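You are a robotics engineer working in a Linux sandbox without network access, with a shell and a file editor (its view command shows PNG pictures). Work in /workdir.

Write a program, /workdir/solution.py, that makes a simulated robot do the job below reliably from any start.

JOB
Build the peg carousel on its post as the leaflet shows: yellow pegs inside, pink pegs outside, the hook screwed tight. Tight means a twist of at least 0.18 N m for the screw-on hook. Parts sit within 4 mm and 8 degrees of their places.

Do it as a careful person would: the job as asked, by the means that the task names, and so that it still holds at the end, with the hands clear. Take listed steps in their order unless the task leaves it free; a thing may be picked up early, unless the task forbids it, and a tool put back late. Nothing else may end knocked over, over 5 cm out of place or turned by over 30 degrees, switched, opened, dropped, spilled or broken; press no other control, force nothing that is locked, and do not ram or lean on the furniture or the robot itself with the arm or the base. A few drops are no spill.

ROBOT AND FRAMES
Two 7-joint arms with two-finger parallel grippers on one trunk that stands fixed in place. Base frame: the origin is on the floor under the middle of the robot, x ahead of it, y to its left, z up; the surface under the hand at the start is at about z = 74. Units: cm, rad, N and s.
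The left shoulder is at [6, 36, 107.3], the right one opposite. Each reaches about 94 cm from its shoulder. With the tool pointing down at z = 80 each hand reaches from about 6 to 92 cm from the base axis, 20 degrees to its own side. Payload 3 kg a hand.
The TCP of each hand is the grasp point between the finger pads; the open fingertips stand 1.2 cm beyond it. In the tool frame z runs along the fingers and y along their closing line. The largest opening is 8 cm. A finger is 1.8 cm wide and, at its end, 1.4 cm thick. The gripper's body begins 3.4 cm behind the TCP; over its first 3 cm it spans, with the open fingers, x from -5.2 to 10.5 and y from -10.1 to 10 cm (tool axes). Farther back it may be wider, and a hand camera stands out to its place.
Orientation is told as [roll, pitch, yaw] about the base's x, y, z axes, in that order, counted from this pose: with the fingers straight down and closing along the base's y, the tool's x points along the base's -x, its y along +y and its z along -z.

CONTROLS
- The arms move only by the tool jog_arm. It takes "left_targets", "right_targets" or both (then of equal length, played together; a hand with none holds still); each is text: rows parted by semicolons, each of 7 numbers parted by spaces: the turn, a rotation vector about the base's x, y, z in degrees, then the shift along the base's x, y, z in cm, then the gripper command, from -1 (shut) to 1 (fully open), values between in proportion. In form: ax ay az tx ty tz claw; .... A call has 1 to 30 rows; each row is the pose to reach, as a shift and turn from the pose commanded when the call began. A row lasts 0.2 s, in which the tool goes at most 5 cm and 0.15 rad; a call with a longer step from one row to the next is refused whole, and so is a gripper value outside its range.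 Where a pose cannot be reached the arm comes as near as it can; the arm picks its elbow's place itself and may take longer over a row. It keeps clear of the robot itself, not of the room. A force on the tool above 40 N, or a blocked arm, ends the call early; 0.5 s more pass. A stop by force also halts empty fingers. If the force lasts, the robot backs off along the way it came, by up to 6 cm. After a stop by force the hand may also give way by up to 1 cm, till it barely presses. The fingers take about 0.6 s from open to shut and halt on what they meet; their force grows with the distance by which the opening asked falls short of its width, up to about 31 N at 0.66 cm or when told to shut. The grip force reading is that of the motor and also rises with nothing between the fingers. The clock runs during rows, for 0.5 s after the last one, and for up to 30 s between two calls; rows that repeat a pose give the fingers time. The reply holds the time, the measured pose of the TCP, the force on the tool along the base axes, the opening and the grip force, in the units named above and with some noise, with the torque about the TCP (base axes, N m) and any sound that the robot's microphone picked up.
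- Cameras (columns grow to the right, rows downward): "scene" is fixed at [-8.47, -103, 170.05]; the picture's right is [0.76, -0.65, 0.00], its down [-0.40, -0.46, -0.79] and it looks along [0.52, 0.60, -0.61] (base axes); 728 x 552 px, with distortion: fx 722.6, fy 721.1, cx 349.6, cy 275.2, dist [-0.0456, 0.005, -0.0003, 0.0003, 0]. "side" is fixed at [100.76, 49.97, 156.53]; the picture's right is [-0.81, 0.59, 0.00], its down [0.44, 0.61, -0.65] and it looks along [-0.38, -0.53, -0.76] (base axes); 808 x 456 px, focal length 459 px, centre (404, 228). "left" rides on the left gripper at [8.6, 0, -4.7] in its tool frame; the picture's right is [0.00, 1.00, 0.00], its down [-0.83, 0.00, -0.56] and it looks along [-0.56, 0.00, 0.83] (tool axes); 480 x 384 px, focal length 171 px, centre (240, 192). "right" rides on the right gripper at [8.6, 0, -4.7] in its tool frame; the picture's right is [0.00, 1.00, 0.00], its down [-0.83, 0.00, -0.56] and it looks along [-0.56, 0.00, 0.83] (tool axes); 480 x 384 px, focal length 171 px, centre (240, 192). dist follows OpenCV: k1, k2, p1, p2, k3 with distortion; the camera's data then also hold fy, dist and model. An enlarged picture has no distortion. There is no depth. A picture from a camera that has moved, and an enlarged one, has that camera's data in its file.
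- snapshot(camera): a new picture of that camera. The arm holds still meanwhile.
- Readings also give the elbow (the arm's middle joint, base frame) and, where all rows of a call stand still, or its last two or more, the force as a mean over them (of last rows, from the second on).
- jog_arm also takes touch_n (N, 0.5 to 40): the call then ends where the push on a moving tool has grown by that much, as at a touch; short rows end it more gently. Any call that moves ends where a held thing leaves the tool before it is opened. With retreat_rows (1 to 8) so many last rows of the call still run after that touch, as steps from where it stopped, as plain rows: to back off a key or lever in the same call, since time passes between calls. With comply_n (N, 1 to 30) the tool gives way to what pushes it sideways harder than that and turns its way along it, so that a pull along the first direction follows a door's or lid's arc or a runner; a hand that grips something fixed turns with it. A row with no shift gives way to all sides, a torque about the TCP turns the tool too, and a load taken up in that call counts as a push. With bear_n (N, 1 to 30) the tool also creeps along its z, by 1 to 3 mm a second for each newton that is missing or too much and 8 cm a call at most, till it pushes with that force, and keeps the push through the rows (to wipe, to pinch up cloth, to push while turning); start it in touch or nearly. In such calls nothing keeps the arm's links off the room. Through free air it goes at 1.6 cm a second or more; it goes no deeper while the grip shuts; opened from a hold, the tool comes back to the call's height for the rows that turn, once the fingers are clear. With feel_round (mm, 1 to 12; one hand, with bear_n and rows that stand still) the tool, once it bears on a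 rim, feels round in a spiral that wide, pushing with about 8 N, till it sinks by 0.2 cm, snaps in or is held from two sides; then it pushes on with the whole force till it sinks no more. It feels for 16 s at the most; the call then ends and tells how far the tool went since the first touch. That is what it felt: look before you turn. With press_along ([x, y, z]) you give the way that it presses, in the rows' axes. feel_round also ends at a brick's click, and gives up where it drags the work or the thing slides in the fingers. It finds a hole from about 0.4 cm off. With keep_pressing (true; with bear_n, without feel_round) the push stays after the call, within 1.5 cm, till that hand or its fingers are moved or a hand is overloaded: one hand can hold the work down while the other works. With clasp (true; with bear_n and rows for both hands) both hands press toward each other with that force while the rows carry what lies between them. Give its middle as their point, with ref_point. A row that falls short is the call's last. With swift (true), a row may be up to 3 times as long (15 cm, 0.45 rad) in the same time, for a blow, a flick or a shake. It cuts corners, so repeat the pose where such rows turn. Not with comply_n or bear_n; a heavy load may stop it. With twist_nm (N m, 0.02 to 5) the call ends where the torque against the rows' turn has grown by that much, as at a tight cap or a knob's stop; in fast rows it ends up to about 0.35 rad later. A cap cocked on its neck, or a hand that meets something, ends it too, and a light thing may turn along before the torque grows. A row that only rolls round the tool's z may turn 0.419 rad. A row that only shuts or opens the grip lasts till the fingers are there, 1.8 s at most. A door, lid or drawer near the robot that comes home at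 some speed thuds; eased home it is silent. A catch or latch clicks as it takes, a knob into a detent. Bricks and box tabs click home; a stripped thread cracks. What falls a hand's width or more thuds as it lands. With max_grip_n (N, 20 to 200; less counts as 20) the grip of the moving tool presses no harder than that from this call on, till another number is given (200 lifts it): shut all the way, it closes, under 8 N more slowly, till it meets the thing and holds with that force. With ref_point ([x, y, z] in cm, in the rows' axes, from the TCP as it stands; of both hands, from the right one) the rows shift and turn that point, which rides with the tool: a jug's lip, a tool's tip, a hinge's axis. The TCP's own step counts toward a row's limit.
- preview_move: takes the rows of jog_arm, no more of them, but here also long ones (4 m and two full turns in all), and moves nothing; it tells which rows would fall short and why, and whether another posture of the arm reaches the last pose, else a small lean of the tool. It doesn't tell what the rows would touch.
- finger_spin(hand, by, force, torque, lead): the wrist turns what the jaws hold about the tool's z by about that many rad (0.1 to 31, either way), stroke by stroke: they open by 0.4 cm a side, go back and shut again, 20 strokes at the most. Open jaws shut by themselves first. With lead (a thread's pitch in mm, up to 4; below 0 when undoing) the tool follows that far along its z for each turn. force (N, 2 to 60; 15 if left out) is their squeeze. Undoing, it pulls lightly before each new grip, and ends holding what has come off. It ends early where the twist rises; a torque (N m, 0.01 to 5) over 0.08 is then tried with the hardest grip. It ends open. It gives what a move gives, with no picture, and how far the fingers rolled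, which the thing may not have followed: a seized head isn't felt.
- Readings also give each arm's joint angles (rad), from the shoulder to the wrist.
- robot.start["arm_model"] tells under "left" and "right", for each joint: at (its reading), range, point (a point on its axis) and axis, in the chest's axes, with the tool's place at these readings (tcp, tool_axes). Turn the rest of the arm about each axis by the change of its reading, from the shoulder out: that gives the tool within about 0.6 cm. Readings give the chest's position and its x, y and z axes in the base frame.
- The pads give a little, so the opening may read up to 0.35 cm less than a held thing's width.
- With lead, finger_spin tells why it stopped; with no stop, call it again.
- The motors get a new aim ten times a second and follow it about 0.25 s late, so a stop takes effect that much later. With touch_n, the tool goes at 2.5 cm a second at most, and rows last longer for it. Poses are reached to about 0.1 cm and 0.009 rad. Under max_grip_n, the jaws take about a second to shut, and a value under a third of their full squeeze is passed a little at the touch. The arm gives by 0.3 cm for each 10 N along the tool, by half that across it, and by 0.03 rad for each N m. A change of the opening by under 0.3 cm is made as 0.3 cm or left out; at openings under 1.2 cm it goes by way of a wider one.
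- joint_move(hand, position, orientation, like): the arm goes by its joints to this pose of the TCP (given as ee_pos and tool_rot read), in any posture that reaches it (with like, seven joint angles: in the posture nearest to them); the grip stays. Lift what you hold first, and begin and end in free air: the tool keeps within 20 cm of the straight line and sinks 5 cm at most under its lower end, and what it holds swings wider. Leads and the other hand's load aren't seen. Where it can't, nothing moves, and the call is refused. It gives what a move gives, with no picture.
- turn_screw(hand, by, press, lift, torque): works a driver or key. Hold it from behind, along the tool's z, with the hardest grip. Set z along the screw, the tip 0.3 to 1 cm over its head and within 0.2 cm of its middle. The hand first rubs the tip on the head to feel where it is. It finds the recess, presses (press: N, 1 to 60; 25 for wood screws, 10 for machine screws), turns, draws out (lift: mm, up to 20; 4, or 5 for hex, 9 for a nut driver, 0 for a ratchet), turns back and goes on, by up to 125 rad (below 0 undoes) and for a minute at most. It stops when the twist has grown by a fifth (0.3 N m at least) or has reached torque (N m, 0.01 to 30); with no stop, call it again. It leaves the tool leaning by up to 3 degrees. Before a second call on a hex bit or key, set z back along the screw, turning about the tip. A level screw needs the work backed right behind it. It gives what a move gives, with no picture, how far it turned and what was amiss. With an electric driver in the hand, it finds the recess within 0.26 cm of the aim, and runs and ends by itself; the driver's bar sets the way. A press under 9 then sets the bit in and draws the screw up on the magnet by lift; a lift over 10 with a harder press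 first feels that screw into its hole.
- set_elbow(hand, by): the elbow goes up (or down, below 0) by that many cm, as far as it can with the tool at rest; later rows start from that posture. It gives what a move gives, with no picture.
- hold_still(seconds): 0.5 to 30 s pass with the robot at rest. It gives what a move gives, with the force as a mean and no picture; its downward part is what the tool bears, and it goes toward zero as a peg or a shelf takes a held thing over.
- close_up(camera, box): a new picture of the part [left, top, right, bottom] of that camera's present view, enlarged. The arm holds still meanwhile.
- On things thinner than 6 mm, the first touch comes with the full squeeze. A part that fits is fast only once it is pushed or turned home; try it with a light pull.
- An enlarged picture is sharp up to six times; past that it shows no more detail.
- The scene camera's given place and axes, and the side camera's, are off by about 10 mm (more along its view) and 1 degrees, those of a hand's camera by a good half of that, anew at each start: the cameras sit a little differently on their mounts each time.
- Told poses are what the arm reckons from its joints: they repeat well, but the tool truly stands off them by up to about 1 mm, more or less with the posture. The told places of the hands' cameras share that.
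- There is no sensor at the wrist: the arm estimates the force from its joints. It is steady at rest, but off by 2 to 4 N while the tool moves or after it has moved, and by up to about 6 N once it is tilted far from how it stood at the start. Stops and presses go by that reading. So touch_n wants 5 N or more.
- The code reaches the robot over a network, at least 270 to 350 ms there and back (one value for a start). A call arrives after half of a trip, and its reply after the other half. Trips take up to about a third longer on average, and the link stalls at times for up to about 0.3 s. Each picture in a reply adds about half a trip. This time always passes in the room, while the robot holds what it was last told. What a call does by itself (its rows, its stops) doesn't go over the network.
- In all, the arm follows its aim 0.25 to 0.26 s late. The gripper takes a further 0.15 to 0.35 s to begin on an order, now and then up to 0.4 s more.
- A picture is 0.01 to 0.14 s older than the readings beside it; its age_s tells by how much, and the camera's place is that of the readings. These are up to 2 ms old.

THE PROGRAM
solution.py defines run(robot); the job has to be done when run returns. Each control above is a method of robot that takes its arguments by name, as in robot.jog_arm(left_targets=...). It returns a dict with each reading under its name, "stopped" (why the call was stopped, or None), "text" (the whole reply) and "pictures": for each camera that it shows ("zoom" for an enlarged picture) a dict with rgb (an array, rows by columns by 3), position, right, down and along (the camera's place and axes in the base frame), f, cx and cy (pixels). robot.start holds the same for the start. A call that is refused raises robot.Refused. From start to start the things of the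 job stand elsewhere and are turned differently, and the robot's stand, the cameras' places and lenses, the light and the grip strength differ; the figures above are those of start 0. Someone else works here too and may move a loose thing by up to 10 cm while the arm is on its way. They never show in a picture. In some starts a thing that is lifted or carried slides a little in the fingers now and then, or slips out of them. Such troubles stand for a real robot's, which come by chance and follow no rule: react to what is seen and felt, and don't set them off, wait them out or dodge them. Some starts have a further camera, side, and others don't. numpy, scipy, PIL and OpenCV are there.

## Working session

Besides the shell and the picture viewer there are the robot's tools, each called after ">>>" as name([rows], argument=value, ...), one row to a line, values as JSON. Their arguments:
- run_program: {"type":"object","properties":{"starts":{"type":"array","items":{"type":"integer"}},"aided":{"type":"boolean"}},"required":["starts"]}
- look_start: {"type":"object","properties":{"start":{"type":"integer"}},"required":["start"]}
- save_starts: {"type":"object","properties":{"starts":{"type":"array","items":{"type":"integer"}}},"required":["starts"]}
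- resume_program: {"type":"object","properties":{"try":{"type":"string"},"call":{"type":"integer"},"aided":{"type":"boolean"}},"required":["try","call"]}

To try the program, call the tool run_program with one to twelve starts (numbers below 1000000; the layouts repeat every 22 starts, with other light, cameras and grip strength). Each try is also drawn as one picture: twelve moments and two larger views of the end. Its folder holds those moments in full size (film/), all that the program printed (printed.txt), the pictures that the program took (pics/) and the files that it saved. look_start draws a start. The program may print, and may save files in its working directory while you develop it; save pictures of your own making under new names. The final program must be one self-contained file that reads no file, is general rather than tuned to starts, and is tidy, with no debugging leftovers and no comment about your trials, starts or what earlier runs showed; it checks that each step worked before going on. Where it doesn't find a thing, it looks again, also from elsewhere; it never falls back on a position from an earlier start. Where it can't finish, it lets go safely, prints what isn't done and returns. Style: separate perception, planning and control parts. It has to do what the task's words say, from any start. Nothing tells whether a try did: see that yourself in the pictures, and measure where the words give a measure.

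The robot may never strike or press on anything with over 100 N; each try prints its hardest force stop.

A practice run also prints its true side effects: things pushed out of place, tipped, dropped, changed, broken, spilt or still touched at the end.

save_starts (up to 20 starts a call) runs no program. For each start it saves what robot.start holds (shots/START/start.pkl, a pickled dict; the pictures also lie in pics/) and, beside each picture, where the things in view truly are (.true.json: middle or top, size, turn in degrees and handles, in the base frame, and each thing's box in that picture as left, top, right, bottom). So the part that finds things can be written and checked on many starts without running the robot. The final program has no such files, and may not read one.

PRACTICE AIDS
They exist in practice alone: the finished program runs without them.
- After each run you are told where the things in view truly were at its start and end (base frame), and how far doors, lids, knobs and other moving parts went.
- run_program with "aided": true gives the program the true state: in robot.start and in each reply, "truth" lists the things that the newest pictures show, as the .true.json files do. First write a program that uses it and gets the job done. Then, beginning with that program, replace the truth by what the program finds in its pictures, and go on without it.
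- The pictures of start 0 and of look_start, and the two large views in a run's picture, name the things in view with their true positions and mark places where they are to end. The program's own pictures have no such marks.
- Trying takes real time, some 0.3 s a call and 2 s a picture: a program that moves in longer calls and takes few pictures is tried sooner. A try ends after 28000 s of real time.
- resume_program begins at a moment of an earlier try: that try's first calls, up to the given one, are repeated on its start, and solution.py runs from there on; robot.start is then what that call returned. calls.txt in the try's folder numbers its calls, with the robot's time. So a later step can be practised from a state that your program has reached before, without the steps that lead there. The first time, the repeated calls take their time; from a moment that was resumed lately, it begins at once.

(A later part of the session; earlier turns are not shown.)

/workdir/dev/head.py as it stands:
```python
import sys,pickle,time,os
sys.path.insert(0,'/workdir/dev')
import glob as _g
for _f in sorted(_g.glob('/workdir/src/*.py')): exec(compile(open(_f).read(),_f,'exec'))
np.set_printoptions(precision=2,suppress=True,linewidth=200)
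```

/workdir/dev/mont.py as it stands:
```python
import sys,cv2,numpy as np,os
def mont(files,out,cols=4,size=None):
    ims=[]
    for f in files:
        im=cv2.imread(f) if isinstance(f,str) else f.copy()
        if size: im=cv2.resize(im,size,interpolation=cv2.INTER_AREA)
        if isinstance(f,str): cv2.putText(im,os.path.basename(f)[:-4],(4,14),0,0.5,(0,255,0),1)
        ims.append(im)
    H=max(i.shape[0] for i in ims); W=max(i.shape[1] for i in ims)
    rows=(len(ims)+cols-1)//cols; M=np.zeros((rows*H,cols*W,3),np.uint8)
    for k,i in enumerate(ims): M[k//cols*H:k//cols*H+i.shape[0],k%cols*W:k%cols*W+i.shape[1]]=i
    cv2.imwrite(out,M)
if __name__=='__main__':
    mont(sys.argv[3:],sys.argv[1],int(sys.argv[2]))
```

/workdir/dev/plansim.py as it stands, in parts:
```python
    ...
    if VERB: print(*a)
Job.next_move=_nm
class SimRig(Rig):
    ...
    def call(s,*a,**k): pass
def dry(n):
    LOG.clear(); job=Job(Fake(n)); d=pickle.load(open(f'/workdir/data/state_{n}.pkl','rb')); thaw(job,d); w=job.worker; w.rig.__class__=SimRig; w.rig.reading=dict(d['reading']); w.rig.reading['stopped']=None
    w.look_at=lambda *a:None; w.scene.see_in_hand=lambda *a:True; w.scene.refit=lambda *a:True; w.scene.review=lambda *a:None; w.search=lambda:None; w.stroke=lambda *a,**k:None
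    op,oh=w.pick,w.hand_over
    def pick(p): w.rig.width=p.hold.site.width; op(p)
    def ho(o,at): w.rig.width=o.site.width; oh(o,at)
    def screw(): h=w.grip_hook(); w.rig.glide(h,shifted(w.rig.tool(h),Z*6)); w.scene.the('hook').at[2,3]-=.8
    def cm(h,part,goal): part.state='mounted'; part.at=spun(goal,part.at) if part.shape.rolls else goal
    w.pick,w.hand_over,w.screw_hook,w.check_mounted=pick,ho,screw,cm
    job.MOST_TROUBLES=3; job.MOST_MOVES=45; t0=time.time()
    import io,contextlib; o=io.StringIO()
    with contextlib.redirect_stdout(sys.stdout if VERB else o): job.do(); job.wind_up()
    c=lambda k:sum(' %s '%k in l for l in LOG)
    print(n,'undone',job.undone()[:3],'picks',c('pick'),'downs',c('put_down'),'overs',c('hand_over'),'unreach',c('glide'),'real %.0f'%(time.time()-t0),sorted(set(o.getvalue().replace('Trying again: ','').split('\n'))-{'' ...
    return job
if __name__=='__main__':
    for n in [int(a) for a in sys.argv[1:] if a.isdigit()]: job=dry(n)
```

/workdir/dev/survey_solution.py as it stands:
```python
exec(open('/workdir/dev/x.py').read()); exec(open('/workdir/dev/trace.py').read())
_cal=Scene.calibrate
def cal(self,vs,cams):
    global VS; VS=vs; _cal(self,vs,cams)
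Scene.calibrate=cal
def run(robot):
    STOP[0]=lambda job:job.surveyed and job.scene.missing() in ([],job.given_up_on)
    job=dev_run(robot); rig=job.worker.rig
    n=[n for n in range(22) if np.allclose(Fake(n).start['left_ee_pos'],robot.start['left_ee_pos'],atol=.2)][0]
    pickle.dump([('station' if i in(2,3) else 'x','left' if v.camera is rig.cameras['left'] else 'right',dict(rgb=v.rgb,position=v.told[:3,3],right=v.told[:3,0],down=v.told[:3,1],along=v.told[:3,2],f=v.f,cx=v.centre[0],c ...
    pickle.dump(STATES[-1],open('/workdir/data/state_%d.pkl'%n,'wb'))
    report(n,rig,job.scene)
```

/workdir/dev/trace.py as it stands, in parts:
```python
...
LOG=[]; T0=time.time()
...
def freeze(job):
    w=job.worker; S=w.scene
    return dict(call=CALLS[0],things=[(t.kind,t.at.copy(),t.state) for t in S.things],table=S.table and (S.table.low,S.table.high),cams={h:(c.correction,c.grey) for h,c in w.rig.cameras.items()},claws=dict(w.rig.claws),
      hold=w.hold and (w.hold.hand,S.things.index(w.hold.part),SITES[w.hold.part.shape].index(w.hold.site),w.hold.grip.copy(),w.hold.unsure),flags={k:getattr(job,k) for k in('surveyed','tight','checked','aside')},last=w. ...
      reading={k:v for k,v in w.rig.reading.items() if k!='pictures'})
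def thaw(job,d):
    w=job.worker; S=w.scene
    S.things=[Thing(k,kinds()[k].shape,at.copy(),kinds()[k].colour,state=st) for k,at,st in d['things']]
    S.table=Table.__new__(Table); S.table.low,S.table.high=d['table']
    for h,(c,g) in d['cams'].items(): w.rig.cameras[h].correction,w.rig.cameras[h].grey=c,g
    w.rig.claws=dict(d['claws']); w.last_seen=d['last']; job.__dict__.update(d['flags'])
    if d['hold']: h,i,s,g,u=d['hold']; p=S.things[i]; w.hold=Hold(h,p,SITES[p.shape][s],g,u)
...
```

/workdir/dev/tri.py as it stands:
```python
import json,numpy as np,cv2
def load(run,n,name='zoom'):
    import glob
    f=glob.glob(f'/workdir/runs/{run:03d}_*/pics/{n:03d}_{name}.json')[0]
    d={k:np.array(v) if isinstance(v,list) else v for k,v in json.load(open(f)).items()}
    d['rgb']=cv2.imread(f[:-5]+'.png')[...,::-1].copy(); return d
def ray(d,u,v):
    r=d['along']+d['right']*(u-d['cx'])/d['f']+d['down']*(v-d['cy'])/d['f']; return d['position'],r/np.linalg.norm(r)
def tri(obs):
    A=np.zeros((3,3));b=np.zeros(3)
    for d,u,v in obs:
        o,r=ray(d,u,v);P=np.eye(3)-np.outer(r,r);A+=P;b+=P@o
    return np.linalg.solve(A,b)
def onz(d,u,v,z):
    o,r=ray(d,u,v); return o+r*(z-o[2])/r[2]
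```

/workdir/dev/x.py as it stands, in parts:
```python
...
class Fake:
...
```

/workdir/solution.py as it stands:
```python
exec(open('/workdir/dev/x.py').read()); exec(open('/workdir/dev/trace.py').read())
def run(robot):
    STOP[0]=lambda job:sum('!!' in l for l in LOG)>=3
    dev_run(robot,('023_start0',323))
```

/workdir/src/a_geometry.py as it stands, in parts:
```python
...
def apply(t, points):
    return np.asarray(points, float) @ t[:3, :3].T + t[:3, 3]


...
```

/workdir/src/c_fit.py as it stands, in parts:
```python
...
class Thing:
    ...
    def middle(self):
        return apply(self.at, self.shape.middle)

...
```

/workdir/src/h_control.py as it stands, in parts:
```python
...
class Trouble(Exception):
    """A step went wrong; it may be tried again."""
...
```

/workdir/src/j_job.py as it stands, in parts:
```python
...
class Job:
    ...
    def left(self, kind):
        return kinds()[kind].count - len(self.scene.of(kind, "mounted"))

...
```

```bash
cd /workdir; cat /tmp/ps.txt; wc -l runs/024_start0/log.txt; grep -n "pick left hook" runs/024_start0/log.txt; cut -c1-125 runs/024_start0/log.txt | awk '/pick left hook/{f=1} f' | head -95
```

```text
2 undone ['1 x yellow peg to mount', '6 x pink peg to mount', 'the last check'] picks 20 downs 7 overs 6 unreach 0 real 69 ['no yellow peg is in sight.']
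3 undone ['1 x yellow peg to mount', '6 x pink peg to mount', 'the last check'] picks 24 downs 11 overs 6 unreach 0 real 105 ['no yellow peg can be gripped.']
4 undone ['1 x hook to mount', '6 x yellow peg to mount', '6 x pink peg to mount'] picks 38 downs 31 overs 0 unreach 1 real 215 []
6 undone ['1 x yellow peg to mount', '6 x pink peg to mount', 'the last check'] picks 24 downs 11 overs 6 unreach 0 real 124 ['no yellow peg can be gripped.']
7 undone [] picks 33 downs 13 overs 13 unreach 0 real 167 []
8 undone ['1 x arm to mount', '1 x hook to mount', '6 x yellow peg to mount'] picks 15 downs 9 overs 0 unreach 0 real 32 ['no arm can be gripped.']
11 undone ['1 x hub to mount', '6 x arm to mount', '1 x hook to mount'] picks 11 downs 10 overs 0 unreach 1 real 40 ['While winding up: there is no room to put the pink peg down.', 'there is no room to put the pink peg down.']
282 runs/024_start0/log.txt
35:#405 t724 r457 pick left hook site(0, 0, 1.9) [68.67 35.77 76.61] tilt15 open4.8 cost0.35
#405 t724 r457 pick left hook site(0, 0, 1.9) [68.67 35.77 76.61] tilt15 open4.8 cost0.35
      #410 refit hook agree 0.89 moved [-0.01  0.    0.01] tilt 3.1 turn 8.1
      #415 see_in_hand hook agree 0.95 moved [ 0.   -0.01 -0.06] tilt 1.6 turn 6.2
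#415 t746 r472 hand_over to right [0.   0.   6.85] [63.28 12.78 88.73]
      #421 see_in_hand hook agree 0.89 moved [-0.05 -0.01 -0.06] tilt 0.4 turn 0.4
      #427 see_in_hand hook agree 0.96 moved [ 0.01  0.03 -0.04] tilt 0.9 turn 0.9
#427 t769 r500 mount on hub [ 63.08 -15.02  96.01] tilt1 cost0.03
      #432 see_in_hand hook agree 0.93 moved [-0.01  0.04  0.03] tilt 0.0 turn 0.0
      #434 see_in_hand hook agree 0.93 moved [-0.02  0.03  0.07] tilt 0.1 turn 0.1
      #440 refit hook agree 0.88 moved [ 0.01 -0.01 -0.01] tilt 0.5 turn 0.8
#440 t795 r529 screw_hook
      #443 refit hook agree 0.88 moved [-0.1   0.02 -0.04] tilt 0.2 turn 0.2
      twist -0.02 yaw 106 z 95.65 open 6.51
      stop jog_arm stopped in row 3 (right hand): the torque grew by the amount asked; the commanded pose is now the measured
      twist 0.06 yaw 99 z 95.64 open 0.76
      twist -0.03 yaw 96 z 95.64 open 0.76
      stop jog_arm stopped in row 4 (right hand): the torque grew by the amount asked; the commanded pose is now the measured
      twist 0.01 yaw 78 z 95.63 open 0.76
      twist -0.03 yaw 106 z 95.56 open 6.51
      stop jog_arm stopped in row 3 (right hand): the torque grew by the amount asked; the commanded pose is now the measured
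      twist -0.07 yaw 100 z 95.55 open 0.76
      stop jog_arm stopped in row 4 (right hand): the torque grew by the amount asked; the commanded pose is now the measured
      twist 0.07 yaw 78 z 95.54 open 0.76
      twist 0.17 yaw 75 z 95.54 open 0.76
      twist 0.20 yaw 72 z 95.53 open 0.76
      twist 0.14 yaw 69 z 95.53 open 0.76
      twist 0.06 yaw 66 z 95.53 open 0.76
      twist -0.04 yaw 63 z 95.51 open 0.76
      stop jog_arm stopped in row 5 (right hand): the torque grew by the amount asked; the commanded pose is now the measured
      twist -0.03 yaw 36 z 95.49 open 0.76
      stop jog_arm stopped in row 11 (right hand): the torque grew by the amount asked; the commanded pose is now the measure
      twist 0.15 yaw -31 z 95.45 open 0.76
      twist -0.02 yaw -34 z 95.45 open 0.76
      stop jog_arm stopped in row 3 (right hand): the torque grew by the amount asked; the commanded pose is now the measured
      twist -0.14 yaw -49 z 95.44 open 0.76
      stop jog_arm stopped in row 2 (right hand): the torque grew by the amount asked; the commanded pose is now the measured
      twist 0.08 yaw -52 z 95.44 open 0.76
      twist 0.03 yaw -55 z 95.44 open 0.76
      stop jog_arm stopped in row 3 (right hand): the torque grew by the amount asked; the commanded pose is now the measured
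      twist 0.05 yaw -70 z 95.43 open 0.76
      twist -0.16 yaw -73 z 95.43 open 0.76
      twist 0.20 yaw 106 z 95.45 open 6.51
      twist -0.13 yaw 106 z 95.30 open 6.51
      stop jog_arm stopped in row 3 (right hand): the torque grew by the amount asked; the commanded pose is now the measured
      twist 0.00 yaw 93 z 95.29 open 0.76
      twist 0.07 yaw 90 z 95.29 open 0.76
      twist 0.01 yaw 88 z 95.28 open 0.76
      twist 0.05 yaw 85 z 95.28 open 0.76
      twist 0.00 yaw 82 z 95.28 open 0.76
      twist -0.03 yaw 79 z 95.28 open 0.76
      twist 0.05 yaw 76 z 95.28 open 0.76
      twist 0.05 yaw 73 z 95.27 open 0.76
      twist 0.11 yaw 70 z 95.27 open 0.76
      twist -0.11 yaw 67 z 95.27 open 0.76
      stop jog_arm stopped in row 3 (right hand): the torque grew by the amount asked; the commanded pose is now the measured
      twist -0.15 yaw 61 z 95.26 open 0.76
      stop jog_arm stopped in row 3 (right hand): the torque grew by the amount asked; the commanded pose is now the measured
      twist 0.03 yaw 54 z 95.26 open 0.76
      twist 0.14 yaw 51 z 95.26 open 0.76
      twist 0.09 yaw 48 z 95.26 open 0.76
      twist -0.05 yaw 45 z 95.25 open 0.76
      twist 0.02 yaw 42 z 95.26 open 0.76
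      twist 0.08 yaw 40 z 95.26 open 0.76
      twist 0.09 yaw 36 z 95.26 open 0.76
      twist 0.06 yaw 34 z 95.26 open 0.76
      twist -0.04 yaw 31 z 95.25 open 0.76
      twist -0.02 yaw 28 z 95.25 open 0.76
      twist 0.01 yaw 25 z 95.25 open 0.76
      twist -0.06 yaw 22 z 95.25 open 0.76
      stop jog_arm stopped in row 3 (right hand): the torque grew by the amount asked; the commanded pose is now the measured
      twist -0.07 yaw 16 z 95.24 open 0.76
      stop jog_arm stopped in row 3 (right hand): the torque grew by the amount asked; the commanded pose is now the measured
      twist -0.08 yaw 4 z 95.23 open 0.76
      stop jog_arm stopped in row 4 (right hand): the torque grew by the amount asked; the commanded pose is now the measured
      twist 0.19 yaw -21 z 95.21 open 0.76
      twist 0.16 yaw -23 z 95.21 open 0.76
      twist 0.16 yaw -27 z 95.21 open 0.76
      twist -0.12 yaw -29 z 95.20 open 0.76
      stop jog_arm stopped in row 5 (right hand): the torque grew by the amount asked; the commanded pose is now the measured
      twist 0.08 yaw -49 z 95.19 open 0.76
      twist -0.07 yaw -52 z 95.19 open 0.76
      stop jog_arm stopped in row 3 (right hand): the torque grew by the amount asked; the commanded pose is now the measured
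      twist 0.02 yaw -66 z 95.18 open 0.76
      twist -0.07 yaw -69 z 95.18 open 0.76
      twist -0.05 yaw 106 z 95.18 open 6.46
      stop jog_arm stopped in row 7 (right hand): the torque grew by the amount asked; the commanded pose is now the measured
      twist 0.03 yaw 60 z 95.15 open 0.76
      twist 0.11 yaw 57 z 95.14 open 0.76
      twist 0.12 yaw 54 z 95.14 open 0.76
      twist 0.02 yaw 51 z 95.14 open 0.76
      stop jog_arm stopped in row 4 (right hand): the torque grew by the amount asked; the commanded pose is now the measured
      twist 0.00 yaw 32 z 95.13 open 0.76
      stop jog_arm stopped in row 6 (right hand): the torque grew by the amount asked; the commanded pose is now the measured
      twist -0.07 yaw -6 z 95.11 open 0.76
      stop jog_arm stopped in row 3 (right hand): the torque grew by the amount asked; the commanded pose is now the measured
```

View /workdir/runs/024_start0/film.png

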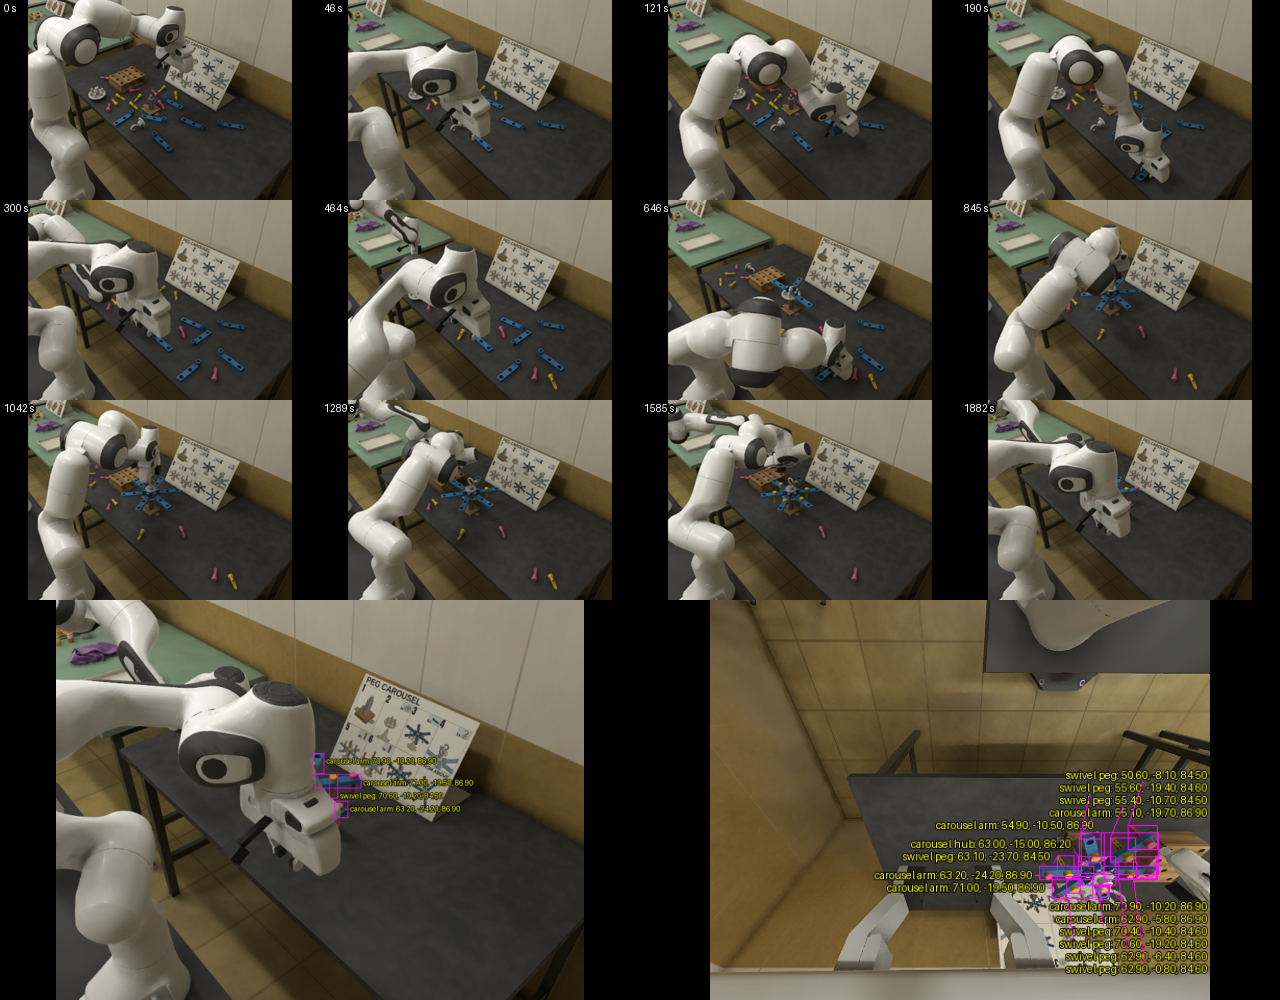

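```bash
cd /workdir; cut -c1-112 runs/024_start0/log.txt | sed -n '130,282p' | grep -v "torque grew" | awk '/twist/{printf "%s@%s ",$2,$4; next} {print}' | grep -v "see_in_hand.*agree \(0.9\|1.0\)" 
```

```text
-0.02@-14 0.15@-50 0.24@-52 0.17@-55 0.10@-58 0.08@-61 0.05@-64 0.12@-67 -0.01@-70 -0.15@105 0.02@96 -0.08@93 0.13@92 0.20@89 0.40@87       #617 refit hook agree 0.92 moved [-0.05 -0.19 -0.04] tilt 1.7 turn 11.8
#617 t1080 r902 pick left yellow peg site(0, 0, -2.75) [50.01 27.88 75.49] tilt0 open3.4 cost0.17
      #622 refit yellow peg agree 0.95 moved [-0.03  0.09 -0.01] tilt 0.4 turn 1.2
#627 t1114 r922 hand_over to right [0.   0.   0.22] [66.36  5.04 92.8 ]
#639 t1139 r941 mount on arm [ 70.51 -10.55  88.17] tilt15 cost0.29
      #644 see_in_hand yellow peg agree 0.86 moved [-0.1   0.03  0.05] tilt 0.3 turn 157.4
      #644 refit arm agree 0.82 moved [-0.18  0.29  0.  ] tilt 0.1 turn 3.6
      #646 see_in_hand yellow peg agree 0.85 moved [-0.02  0.04 -0.01] tilt 0.3 turn 0.3
      #646 refit arm agree 0.99 moved [ 0.03 -0.02  0.01] tilt 0.1 turn 1.0
      #651 refit yellow peg agree 0.73 moved [-0.01 -0.05  0.14] tilt 0.5 turn 0.5
#651 t1165 r972 pick left yellow peg site(0, 0, -2.75) [45.96 36.1  75.51] tilt0 open3.4 cost0.20
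      #656 refit yellow peg agree 0.98 moved [-0.09  0.01 -0.01] tilt 0.8 turn 0.8
#661 t1190 r988 hand_over to right [0.   0.   0.22] [66.33  5.02 92.79]
#673 t1217 r1007 mount on arm [ 70.57 -19.31  88.15] tilt15 cost0.27
      #678 refit arm agree 0.93 moved [ 0.17  0.13 -0.  ] tilt 0.1 turn 2.8
      #680 refit arm agree 0.92 moved [0.01 0.02 0.  ] tilt 0.1 turn 0.1
      #685 refit yellow peg agree 0.78 moved [-0.21 -0.07  0.22] tilt 1.0 turn 40.2
#685 t1240 r1033 pick left yellow peg site(0, 0, -2.75) [55.04 40.88 75.81] tilt15 open3.4 cost0.15
      #690 refit yellow peg agree 0.99 moved [-0.02  0.03 -0.01] tilt 0.0 turn 1.2
#695 t1265 r1047 hand_over to right [0.   0.   0.22] [61.41 14.93 92.44]
      #707 see_in_hand yellow peg agree 0.86 moved [0.05 0.21 0.09] tilt 1.0 turn 5.4
#707 t1291 r1066 mount on arm [ 62.75 -23.92  88.15] tilt17 cost0.32
      #712 see_in_hand yellow peg agree 0.83 moved [-0.01  0.02  0.01] tilt 0.7 turn 1.5
      #712 refit arm agree 0.98 moved [ 0.13 -0.02  0.02] tilt 0.1 turn 3.0
      #714 see_in_hand yellow peg agree 0.87 moved [-0.1  -0.02  0.02] tilt 0.8 turn 0.8
      #714 refit arm agree 0.98 moved [-0.03 -0.    0.01] tilt 0.1 turn 0.1
      #719 refit yellow peg agree 0.89 moved [-0.24  0.02  0.35] tilt 1.5 turn 1.6
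#719 t1313 r1097 pick right yellow peg site(0, 0, -3.1) [ 58.15 -74.19  75.62] tilt15 open3.4 cost0.37
      #722 refit yellow peg agree 0.96 moved [ 0.06 -0.01 -0.02] tilt 0.1 turn 0.7
      #727 see_in_hand yellow peg agree 0.88 moved [-0.07  0.04 -0.06] tilt 0.3 turn 0.5
#727 t1335 r1110 hand_over to left [0.   0.   0.05] [61.44 17.38 92.49]
      #734 see_in_hand yellow peg agree 0.89 moved [-0.03  0.08 -0.08] tilt 0.2 turn 1.3
#740 t1363 r1132 mount on arm [62.95 -6.13 87.83] tilt1 cost0.05
      #746 refit arm agree 0.88 moved [-0.08 -0.06  0.03] tilt 0.1 turn 1.7
      #748 refit arm agree 0.92 moved [ 0.02 -0.13  0.05] tilt 0.1 turn 0.1
      #753 refit yellow peg agree 0.88 moved [ 0.13 -0.04  0.28] tilt 0.2 turn 0.4
#753 t1392 r1158 pick left yellow peg site(0, 0, -3.1) [ 45.99 -27.15  75.67] tilt15 open3.4 cost0.80
      #757 refit yellow peg agree 0.95 moved [ 0.18  0.15 -0.04] tilt 0.1 turn 3.5
#762 t1411 r1170 hand_over to right [0.   0.   0.05] [61.47 14.63 92.45]
      #774 see_in_hand yellow peg agree 0.83 moved [0.26 1.41 0.2 ] tilt 5.4 turn 11.1
#774 t1436 r1191 mount on arm [ 54.65 -20.43  88.7 ] tilt7 cost0.12
#779 t1446 r1200 mount on arm [ 55.43 -19.71  88.04] tilt2 cost0.04
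      #782 refit arm agree 0.94 moved [-0.12  0.05 -0.  ] tilt 0.2 turn 1.2
      #784 see_in_hand yellow peg agree 0.89 moved [ 0.02  0.02 -0.06] tilt 0.2 turn 1.0
      #784 refit arm agree 0.93 moved [-0.   -0.    0.01] tilt 0.1 turn 0.1
      #789 refit yellow peg agree 0.88 moved [0.09 0.1  0.26] tilt 0.7 turn 17.1
#789 t1460 r1215 pick left yellow peg site(0, 0, -3.1) [50.63  3.47 75.62] tilt15 open2.2 cost1.24
      #794 refit yellow peg agree 0.95 moved [ 0.13 -0.07  0.01] tilt 0.6 turn 5.7
   !! the yellow peg can't be gripped as planned
#794 t1472 r1224 pick left yellow peg site(0, 0, -4.3) [50.94  4.57 75.52] tilt15 open2.2 cost1.07
      #797 refit yellow peg agree 0.97 moved [-0.   -0.06 -0.04] tilt 0.1 turn 0.2
#802 t1485 r1232 hand_over to right [0.   0.   0.05] [61.72 14.17 92.71]
      #814 see_in_hand yellow peg agree 0.83 moved [-0.03  0.14  0.03] tilt 0.5 turn 1.6
#814 t1508 r1249 mount on arm [ 55.35 -10.71  87.9 ] tilt2 cost0.05
      #819 see_in_hand yellow peg agree 0.84 moved [-0.    0.09  0.07] tilt 0.4 turn 2.1
      #819 refit arm agree 0.97 moved [0.02 0.12 0.02] tilt 0.1 turn 1.3
      #821 see_in_hand yellow peg agree 0.79 moved [-0.08 -0.06  0.02] tilt 0.3 turn 1.2
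      #821 refit arm agree 0.98 moved [-0.01  0.01  0.01] tilt 0.1 turn 0.2
      #826 refit yellow peg agree 0.88 moved [ 0.08 -0.11  0.28] tilt 1.3 turn 1.9
#826 t1529 r1277 pick left pink peg site(0, 0, -3.1) [45.32  1.74 75.63] tilt15 open3.4 cost0.38
      #831 refit pink peg agree 0.96 moved [ 0.1  -0.01 -0.03] tilt 0.1 turn 2.5
#836 t1559 r1295 hand_over to right [0.   0.   0.05] [66.27  4.61 92.65]
#848 t1584 r1314 mount on arm [ 75.83 -21.3   87.89] tilt1 cost0.02
      #853 refit arm agree 0.95 moved [-0.15 -0.22  0.01] tilt 0.2 turn 3.7
      #855 refit arm agree 0.95 moved [0.02 0.03 0.01] tilt 0.1 turn 0.1
      stop jog_arm stopped in row 3 (right hand): the force on the tool changed by as much as was asked; the com
      stop jog_arm stopped in row 2 (right hand): it sank and bears again, or is held from two sides; the comman
      #863 refit pink peg agree 0.95 moved [-0.26 -0.    0.75] tilt 1.4 turn 1.6
#863 t1621 r1366 pick right pink peg site(0, 0, -3.1) [ 63.2  -39.28  75.69] tilt15 open3.4 cost0.36
      #866 refit pink peg agree 0.93 moved [-0.01  0.03 -0.11] tilt 1.1 turn 1.1
#871 t1638 r1378 hand_over to left [0.   0.   0.05] [61.41 17.32 92.52]
#883 t1664 r1397 mount on arm [62.46 -0.81 87.84] tilt0 cost0.03
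      #888 see_in_hand pink peg agree 0.79 moved [-0.19 -0.07  0.01] tilt 0.4 turn 9.2
      #888 refit arm agree 0.84 moved [0.17 0.07 0.01] tilt 0.0 turn 1.2
      #890 refit arm agree 0.90 moved [-0.18 -0.01  0.  ] tilt 0.0 turn 0.9
      #895 refit pink peg agree 0.93 moved [-0.2  -0.18  0.35] tilt 0.6 turn 1.1
#895 t1686 r1425 pick left pink peg site(0, 0, -3.1) [60.54 29.48 75.53] tilt15 open3.4 cost0.37
      #898 refit pink peg agree 0.96 moved [ 0.07 -0.16  0.07] tilt 0.7 turn 13.4
#903 t1704 r1436 hand_over to right [0.   0.   0.05] [66.28  4.6  92.63]
#915 t1727 r1455 mount on arm [ 63.51 -29.3   87.96] tilt2 cost0.02
      #921 refit arm agree 0.97 moved [-0.03  0.04 -0.06] tilt 0.4 turn 1.7
      #923 refit arm agree 0.96 moved [ 0.01  0.02 -0.03] tilt 0.2 turn 0.2
      stop jog_arm stopped in row 3 (right hand): the force on the tool changed by as much as was asked; the com
      stop jog_arm stopped in row 2 (right hand): it sank and bears again, or is held from two sides; the comman
      #931 refit pink peg agree 0.54 moved [-0.33  0.09  0.06] tilt 2.7 turn 3.5
   !! the pink peg isn't seen in its place
#931 t1767 r1515 search
#941 t1791 r1542 pick right pink peg site(0, 0, -2.75) [ 54.76 -67.29  75.78] tilt15 open3.4 cost0.17
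      #944 refit pink peg agree 0.94 moved [ 0.03  0.01 -0.02] tilt 0.3 turn 0.6
#949 t1815 r1557 hand_over to left [0.   0.   0.05] [61.05 12.22 92.49]
      #956 see_in_hand pink peg agree 0.70 moved [-0.1   0.08 -0.02] tilt 0.7 turn 65.9
#962 t1844 r1579 mount on arm [50.62 -7.39 87.69] tilt1 cost0.06
      #967 refit arm agree 1.00 moved [ 0.11 -0.02  0.01] tilt 0.1 turn 0.9
      #969 refit arm agree 1.00 moved [ 0.   -0.    0.01] tilt 0.1 turn 0.1
      stop jog_arm stopped in row 3 (left hand): the force on the tool changed by as much as was asked; the comm
      stop jog_arm stopped in row 2 (left hand): it sank and bears again, or is held from two sides; the command
      #977 refit pink peg agree 0.56 moved [ 0.04 -0.39  0.02] tilt 2.7 turn 60.8
   !! the pink peg isn't seen in its place
```

```bash
cd /workdir; cp -r src backup/src_b; cat >> dev/x.py <<'EOF'
def planview(S,title='',k=4.0,marks=()):
    im=np.full((int(95*k),int(170*k),3),60,np.uint8); P=lambda p:np.stack([(80-np.asarray(p)[...,1])*k,(112-np.asarray(p)[...,0])*k],-1)
    cv2.rectangle(im,tuple(P(S.table.low).astype(int)),tuple(P(S.table.high).astype(int)),(110,110,110),1)
    col=dict(blue=(230,140,60),pink=(170,90,255),yellow=(0,220,240),white=(235,235,235),wood=(70,130,180))
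    for t in sorted(S.things,key=lambda t:t.middle[2]):
        for s in t.shape.solids: cv2.fillConvexPoly(im,(cv2.convexHull(P(apply(t.at,s.rings.reshape(-1,3))).astype(np.float32))*4).astype(np.int32),col[t.colour],cv2.LINE_AA,2)
    for m in marks: cv2.circle(im,tuple(P(m).astype(int)),int(6*k),(0,0,255),1)
    for x in range(20,111,20): cv2.putText(im,str(x),(0,int((112-x)*k)+4),0,.35,(255,255,255))
    for y in range(-80,81,20): cv2.putText(im,str(y),(int((80-y)*k)-8,im.shape[0]-3),0,.35,(255,255,255))
    cv2.putText(im,str(title),(30,14),0,.5,(0,255,0)); return im
EOF
python3 - <<'EOF'
p='/workdir/dev/plansim.py'; s=open(p).read()
s=s.replace("    return job\nif","    open('/tmp/plan_%d.txt'%n,'w').write('\\n'.join(LOG)); pickle.dump(freeze(job),open('/tmp/end_%d.pkl'%n,'wb'))\n    return job\ndef ended(n):\n    job=Job(Fake(n)); d=pickle.load(open('/tmp/end_%d.pkl'%n,'rb')); thaw(job,d); job.worker.rig.reading=d['reading']; return job\nif")
s=s.replace("job.MOST_MOVES=45","job.MOST_MOVES=45; job.next_move=limited(job)").replace("def dry(n):","""def limited(job):
    f=job.next_move
    def g():
        if job.scene.of('hub','mounted') and sum(' put_down ' in l for l in LOG[-12:])>=6: raise Trouble('loop')
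        f()
    return g
def dry(n):""")
open(p,'w').write(s)
EOF
(python3 dev/plansim.py 1 3 11 & python3 dev/plansim.py 8 6 4; wait); cat > dev/ends.py <<'EOF'
import sys; ns=[int(a) for a in sys.argv[1:]]; sys.argv=['x']
exec(open('/workdir/dev/plansim.py').read().split("if __name__")[0])
ims=[]
for n in ns:
    job=ended(n); kind=next((k for k in job.STEPS if job.left(k)),None); ps=job.scene.of(kind,'loose') if kind else []
    print(n,kind,[(p.middle.round(1).tolist(),p.at[:3,2].round(2).tolist()) for p in ps]); ims.append(planview(job.scene,'%d %s'%(n,kind),marks=[p.middle for p in ps]))
mont(ims,'/workdir/pics/m.png',2)
EOF
python3 dev/ends.py 1 3 4 6 8 11
```

```text
Traceback (most recent call last):
  File "/workdir/dev/plansim.py", line 53, in <module>
    for n in [int(a) for a in sys.argv[1:] if a.isdigit()]: job=dry(n)
                                                                ~~~^^^
  File "/workdir/dev/plansim.py", line 45, in dry
    with contextlib.redirect_stdout(sys.stdout if VERB else o): job.do(); job.wind_up()
                                                                ~~~~~~^^
  File "/workdir/src/j_job.py", line 32, in do
    self.next_move()
    ~~~~~~~~~~~~~~^^
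  File "/workdir/dev/plansim.py", line 32, in g
    f()
    ~^^
  File "/workdir/src/j_job.py", line 45, in next_move
    self.go_on(worker.hold)
    ~~~~~~~~~~^^^^^^^^^^^^^
  File "/workdir/src/j_job.py", line 81, in go_on
    return worker.mount(seats[0])
           ~~~~~~~~~~~~^^^^^^^^^^
  File "<string>", line 29, in g
  File "/workdir/src/i_skills.py", line 240, in mount
    tool = self.aim(seat)
  File "/workdir/src/i_skills.py", line 225, in aim
    if sighting(seat.carrier, view, [part, *self.scene.present()])[0] > 0.3:
       ~~~~~~~~^^^^^^^^^^^^^^^^^^^^^^^^^^^^^^^^^^^^^^^^^^^^^^^^^^^
  File "/workdir/src/d_find.py", line 87, in sighting
    seen = view.frames(points)
           ^^^^^^^^^^^
AttributeError: 'NoneType' object has no attribute 'frames'
Traceback (most recent call last):
  File "/workdir/dev/plansim.py", line 53, in <module>
    for n in [int(a) for a in sys.argv[1:] if a.isdigit()]: job=dry(n)
                                                                ~~~^^^
  File "/workdir/dev/plansim.py", line 45, in dry
    with contextlib.redirect_stdout(sys.stdout if VERB else o): job.do(); job.wind_up()
                                                                ~~~~~~^^
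  File "/workdir/src/j_job.py", line 32, in do
    self.next_move()
    ~~~~~~~~~~~~~~^^
  File "/workdir/dev/plansim.py", line 32, in g
    f()
    ~^^
  File "/workdir/src/j_job.py", line 45, in next_move
    self.go_on(worker.hold)
    ~~~~~~~~~~^^^^^^^^^^^^^
  File "/workdir/src/j_job.py", line 81, in go_on
    return worker.mount(seats[0])
           ~~~~~~~~~~~~^^^^^^^^^^
  File "<string>", line 29, in g
  File "/workdir/src/i_skills.py", line 240, in mount
    tool = self.aim(seat)
  File "/workdir/src/i_skills.py", line 225, in aim
    if sighting(seat.carrier, view, [part, *self.scene.present()])[0] > 0.3:
       ~~~~~~~~^^^^^^^^^^^^^^^^^^^^^^^^^^^^^^^^^^^^^^^^^^^^^^^^^^^
  File "/workdir/src/d_find.py", line 87, in sighting
    seen = view.frames(points)
           ^^^^^^^^^^^
AttributeError: 'NoneType' object has no attribute 'frames'
Traceback (most recent call last):
  File "/workdir/dev/ends.py", line 5, in <module>
    job=ended(n); kind=next((k for k in job.STEPS if job.left(k)),None); ps=job.scene.of(kind,'loose') if kind else []
  File "<string>", line 51, in ended
FileNotFoundError: [Errno 2] No such file or directory: '/tmp/end_1.pkl'
```

View /workdir/pics/m.png

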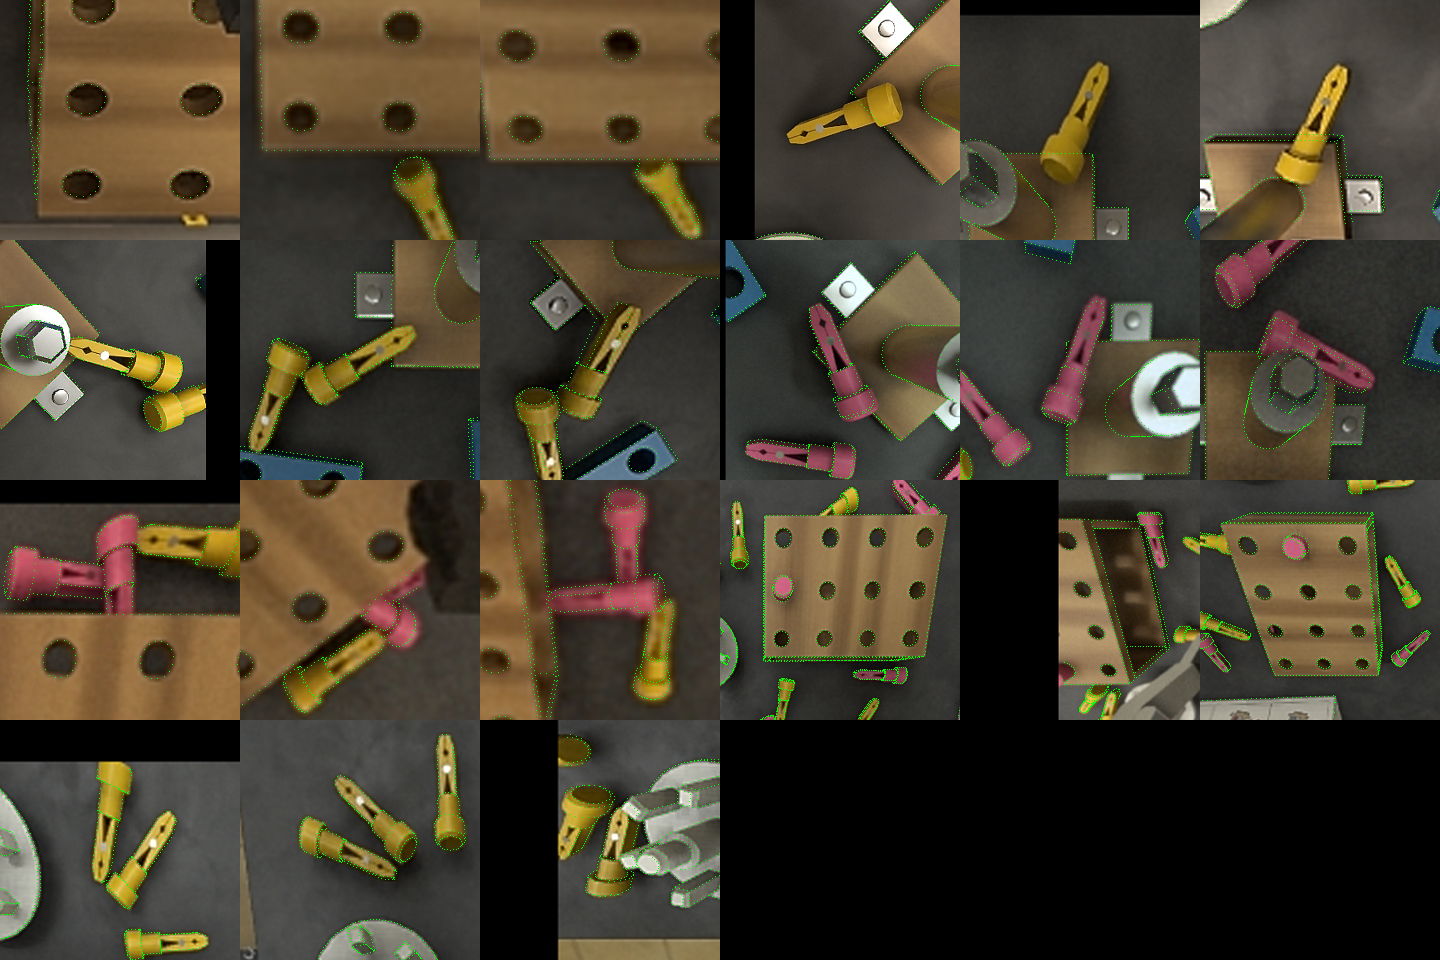

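```bash
cd /workdir; sed -i 's/^Job.next_move=_nm/Job.next_move=_nm; sighting=lambda *a:(0,0)/' dev/plansim.py; cp dev/survey_solution.py solution.py; nohup python3 dev/plansim.py 1 3 11 8 6 4 > /tmp/ps.txt 2>&1 &
```

```text
(no output)
```

>>> run_program(starts=[5,9,10,12,13,14,15,16,17,18,19,20])

```text
start 5: the simulator could not run this start; take another

start 9: the simulator could not run this start; take another

start 10: the simulator could not run this start; take another

start 12: the simulator could not run this start; take another

start 13: the simulator could not run this start; take another

start 14: the simulator could not run this start; take another

start 15: the simulator could not run this start; take another

start 16: the simulator could not run this start; take another

start 17: the simulator could not run this start; take another

start 18: the simulator could not run this start; take another

start 19: the simulator could not run this start; take another

start 20: the simulator could not run this start; take another
```

```bash
cd /workdir; free -m; df -h /workdir /tmp | cat; ps aux --sort=-%mem | head -6 | cut -c1-150; ls runs | tail -4; cat /tmp/ps.txt; du -sh runs; python3 -c "import ast;ast.parse(open('solution.py').read());print('solution parses')"
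```

```text
               total        used        free      shared  buff/cache   available
Mem:            3984         265        3814          13          58        3719
Swap:              0           0           0
Filesystem      Size  Used Avail Use% Mounted on
/dev/vda        252G  2.0G   80G   3% /
/dev/vda        252G  2.0G   80G   3% /
USER       PID %CPU %MEM    VSZ   RSS TTY      STAT START   TIME COMMAND
root         1  0.2  0.3  65580 13508 ?        S<Ll 02:05   1:07 /process_api --firecracker-init --addr 0.0.0.0:2024 --max-ws-buffer-size 32768 --bloc
agent    10882  0.0  0.1   7112  4208 ?        R    09:18   0:00 ps aux --sort=-%mem
agent      434  0.0  0.0   6184  3444 ?        Ss   02:05   0:00 bash /dev/fd/3
agent    10875  0.0  0.0   6184  3436 ?        S    09:18   0:00 bash /dev/fd/3
025_start19
025_start20
025_start5
025_start9
1 undone ['1 x arm to mount', '1 x hook to mount', '6 x yellow peg to mount'] picks 18 downs 12 overs 0 unreach 0 real 44 ['no arm can be gripped.']
3 undone ['1 x yellow peg to mount', '6 x pink peg to mount', 'the last check'] picks 24 downs 11 overs 6 unreach 0 real 2303 ['no yellow peg can be gripped.']
11 undone ['1 x hub to mount', '6 x arm to mount', '1 x hook to mount'] picks 11 downs 10 overs 0 unreach 1 real 47 ['While winding up: there is no room to put the pink peg down.', 'there is no room to put the pink peg down.']
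8 undone ['1 x arm to mount', '1 x hook to mount', '6 x yellow peg to mount'] picks 15 downs 9 overs 0 unreach 0 real 37 ['no arm can be gripped.']
6 undone ['1 x yellow peg to mount', '6 x pink peg to mount', 'the last check'] picks 24 downs 11 overs 6 unreach 0 real 139 ['no yellow peg can be gripped.']
4 undone ['1 x hook to mount', '6 x yellow peg to mount', '6 x pink peg to mount'] picks 21 downs 14 overs 0 unreach 1 real 104 ['loop.']
404M	runs
solution parses
```

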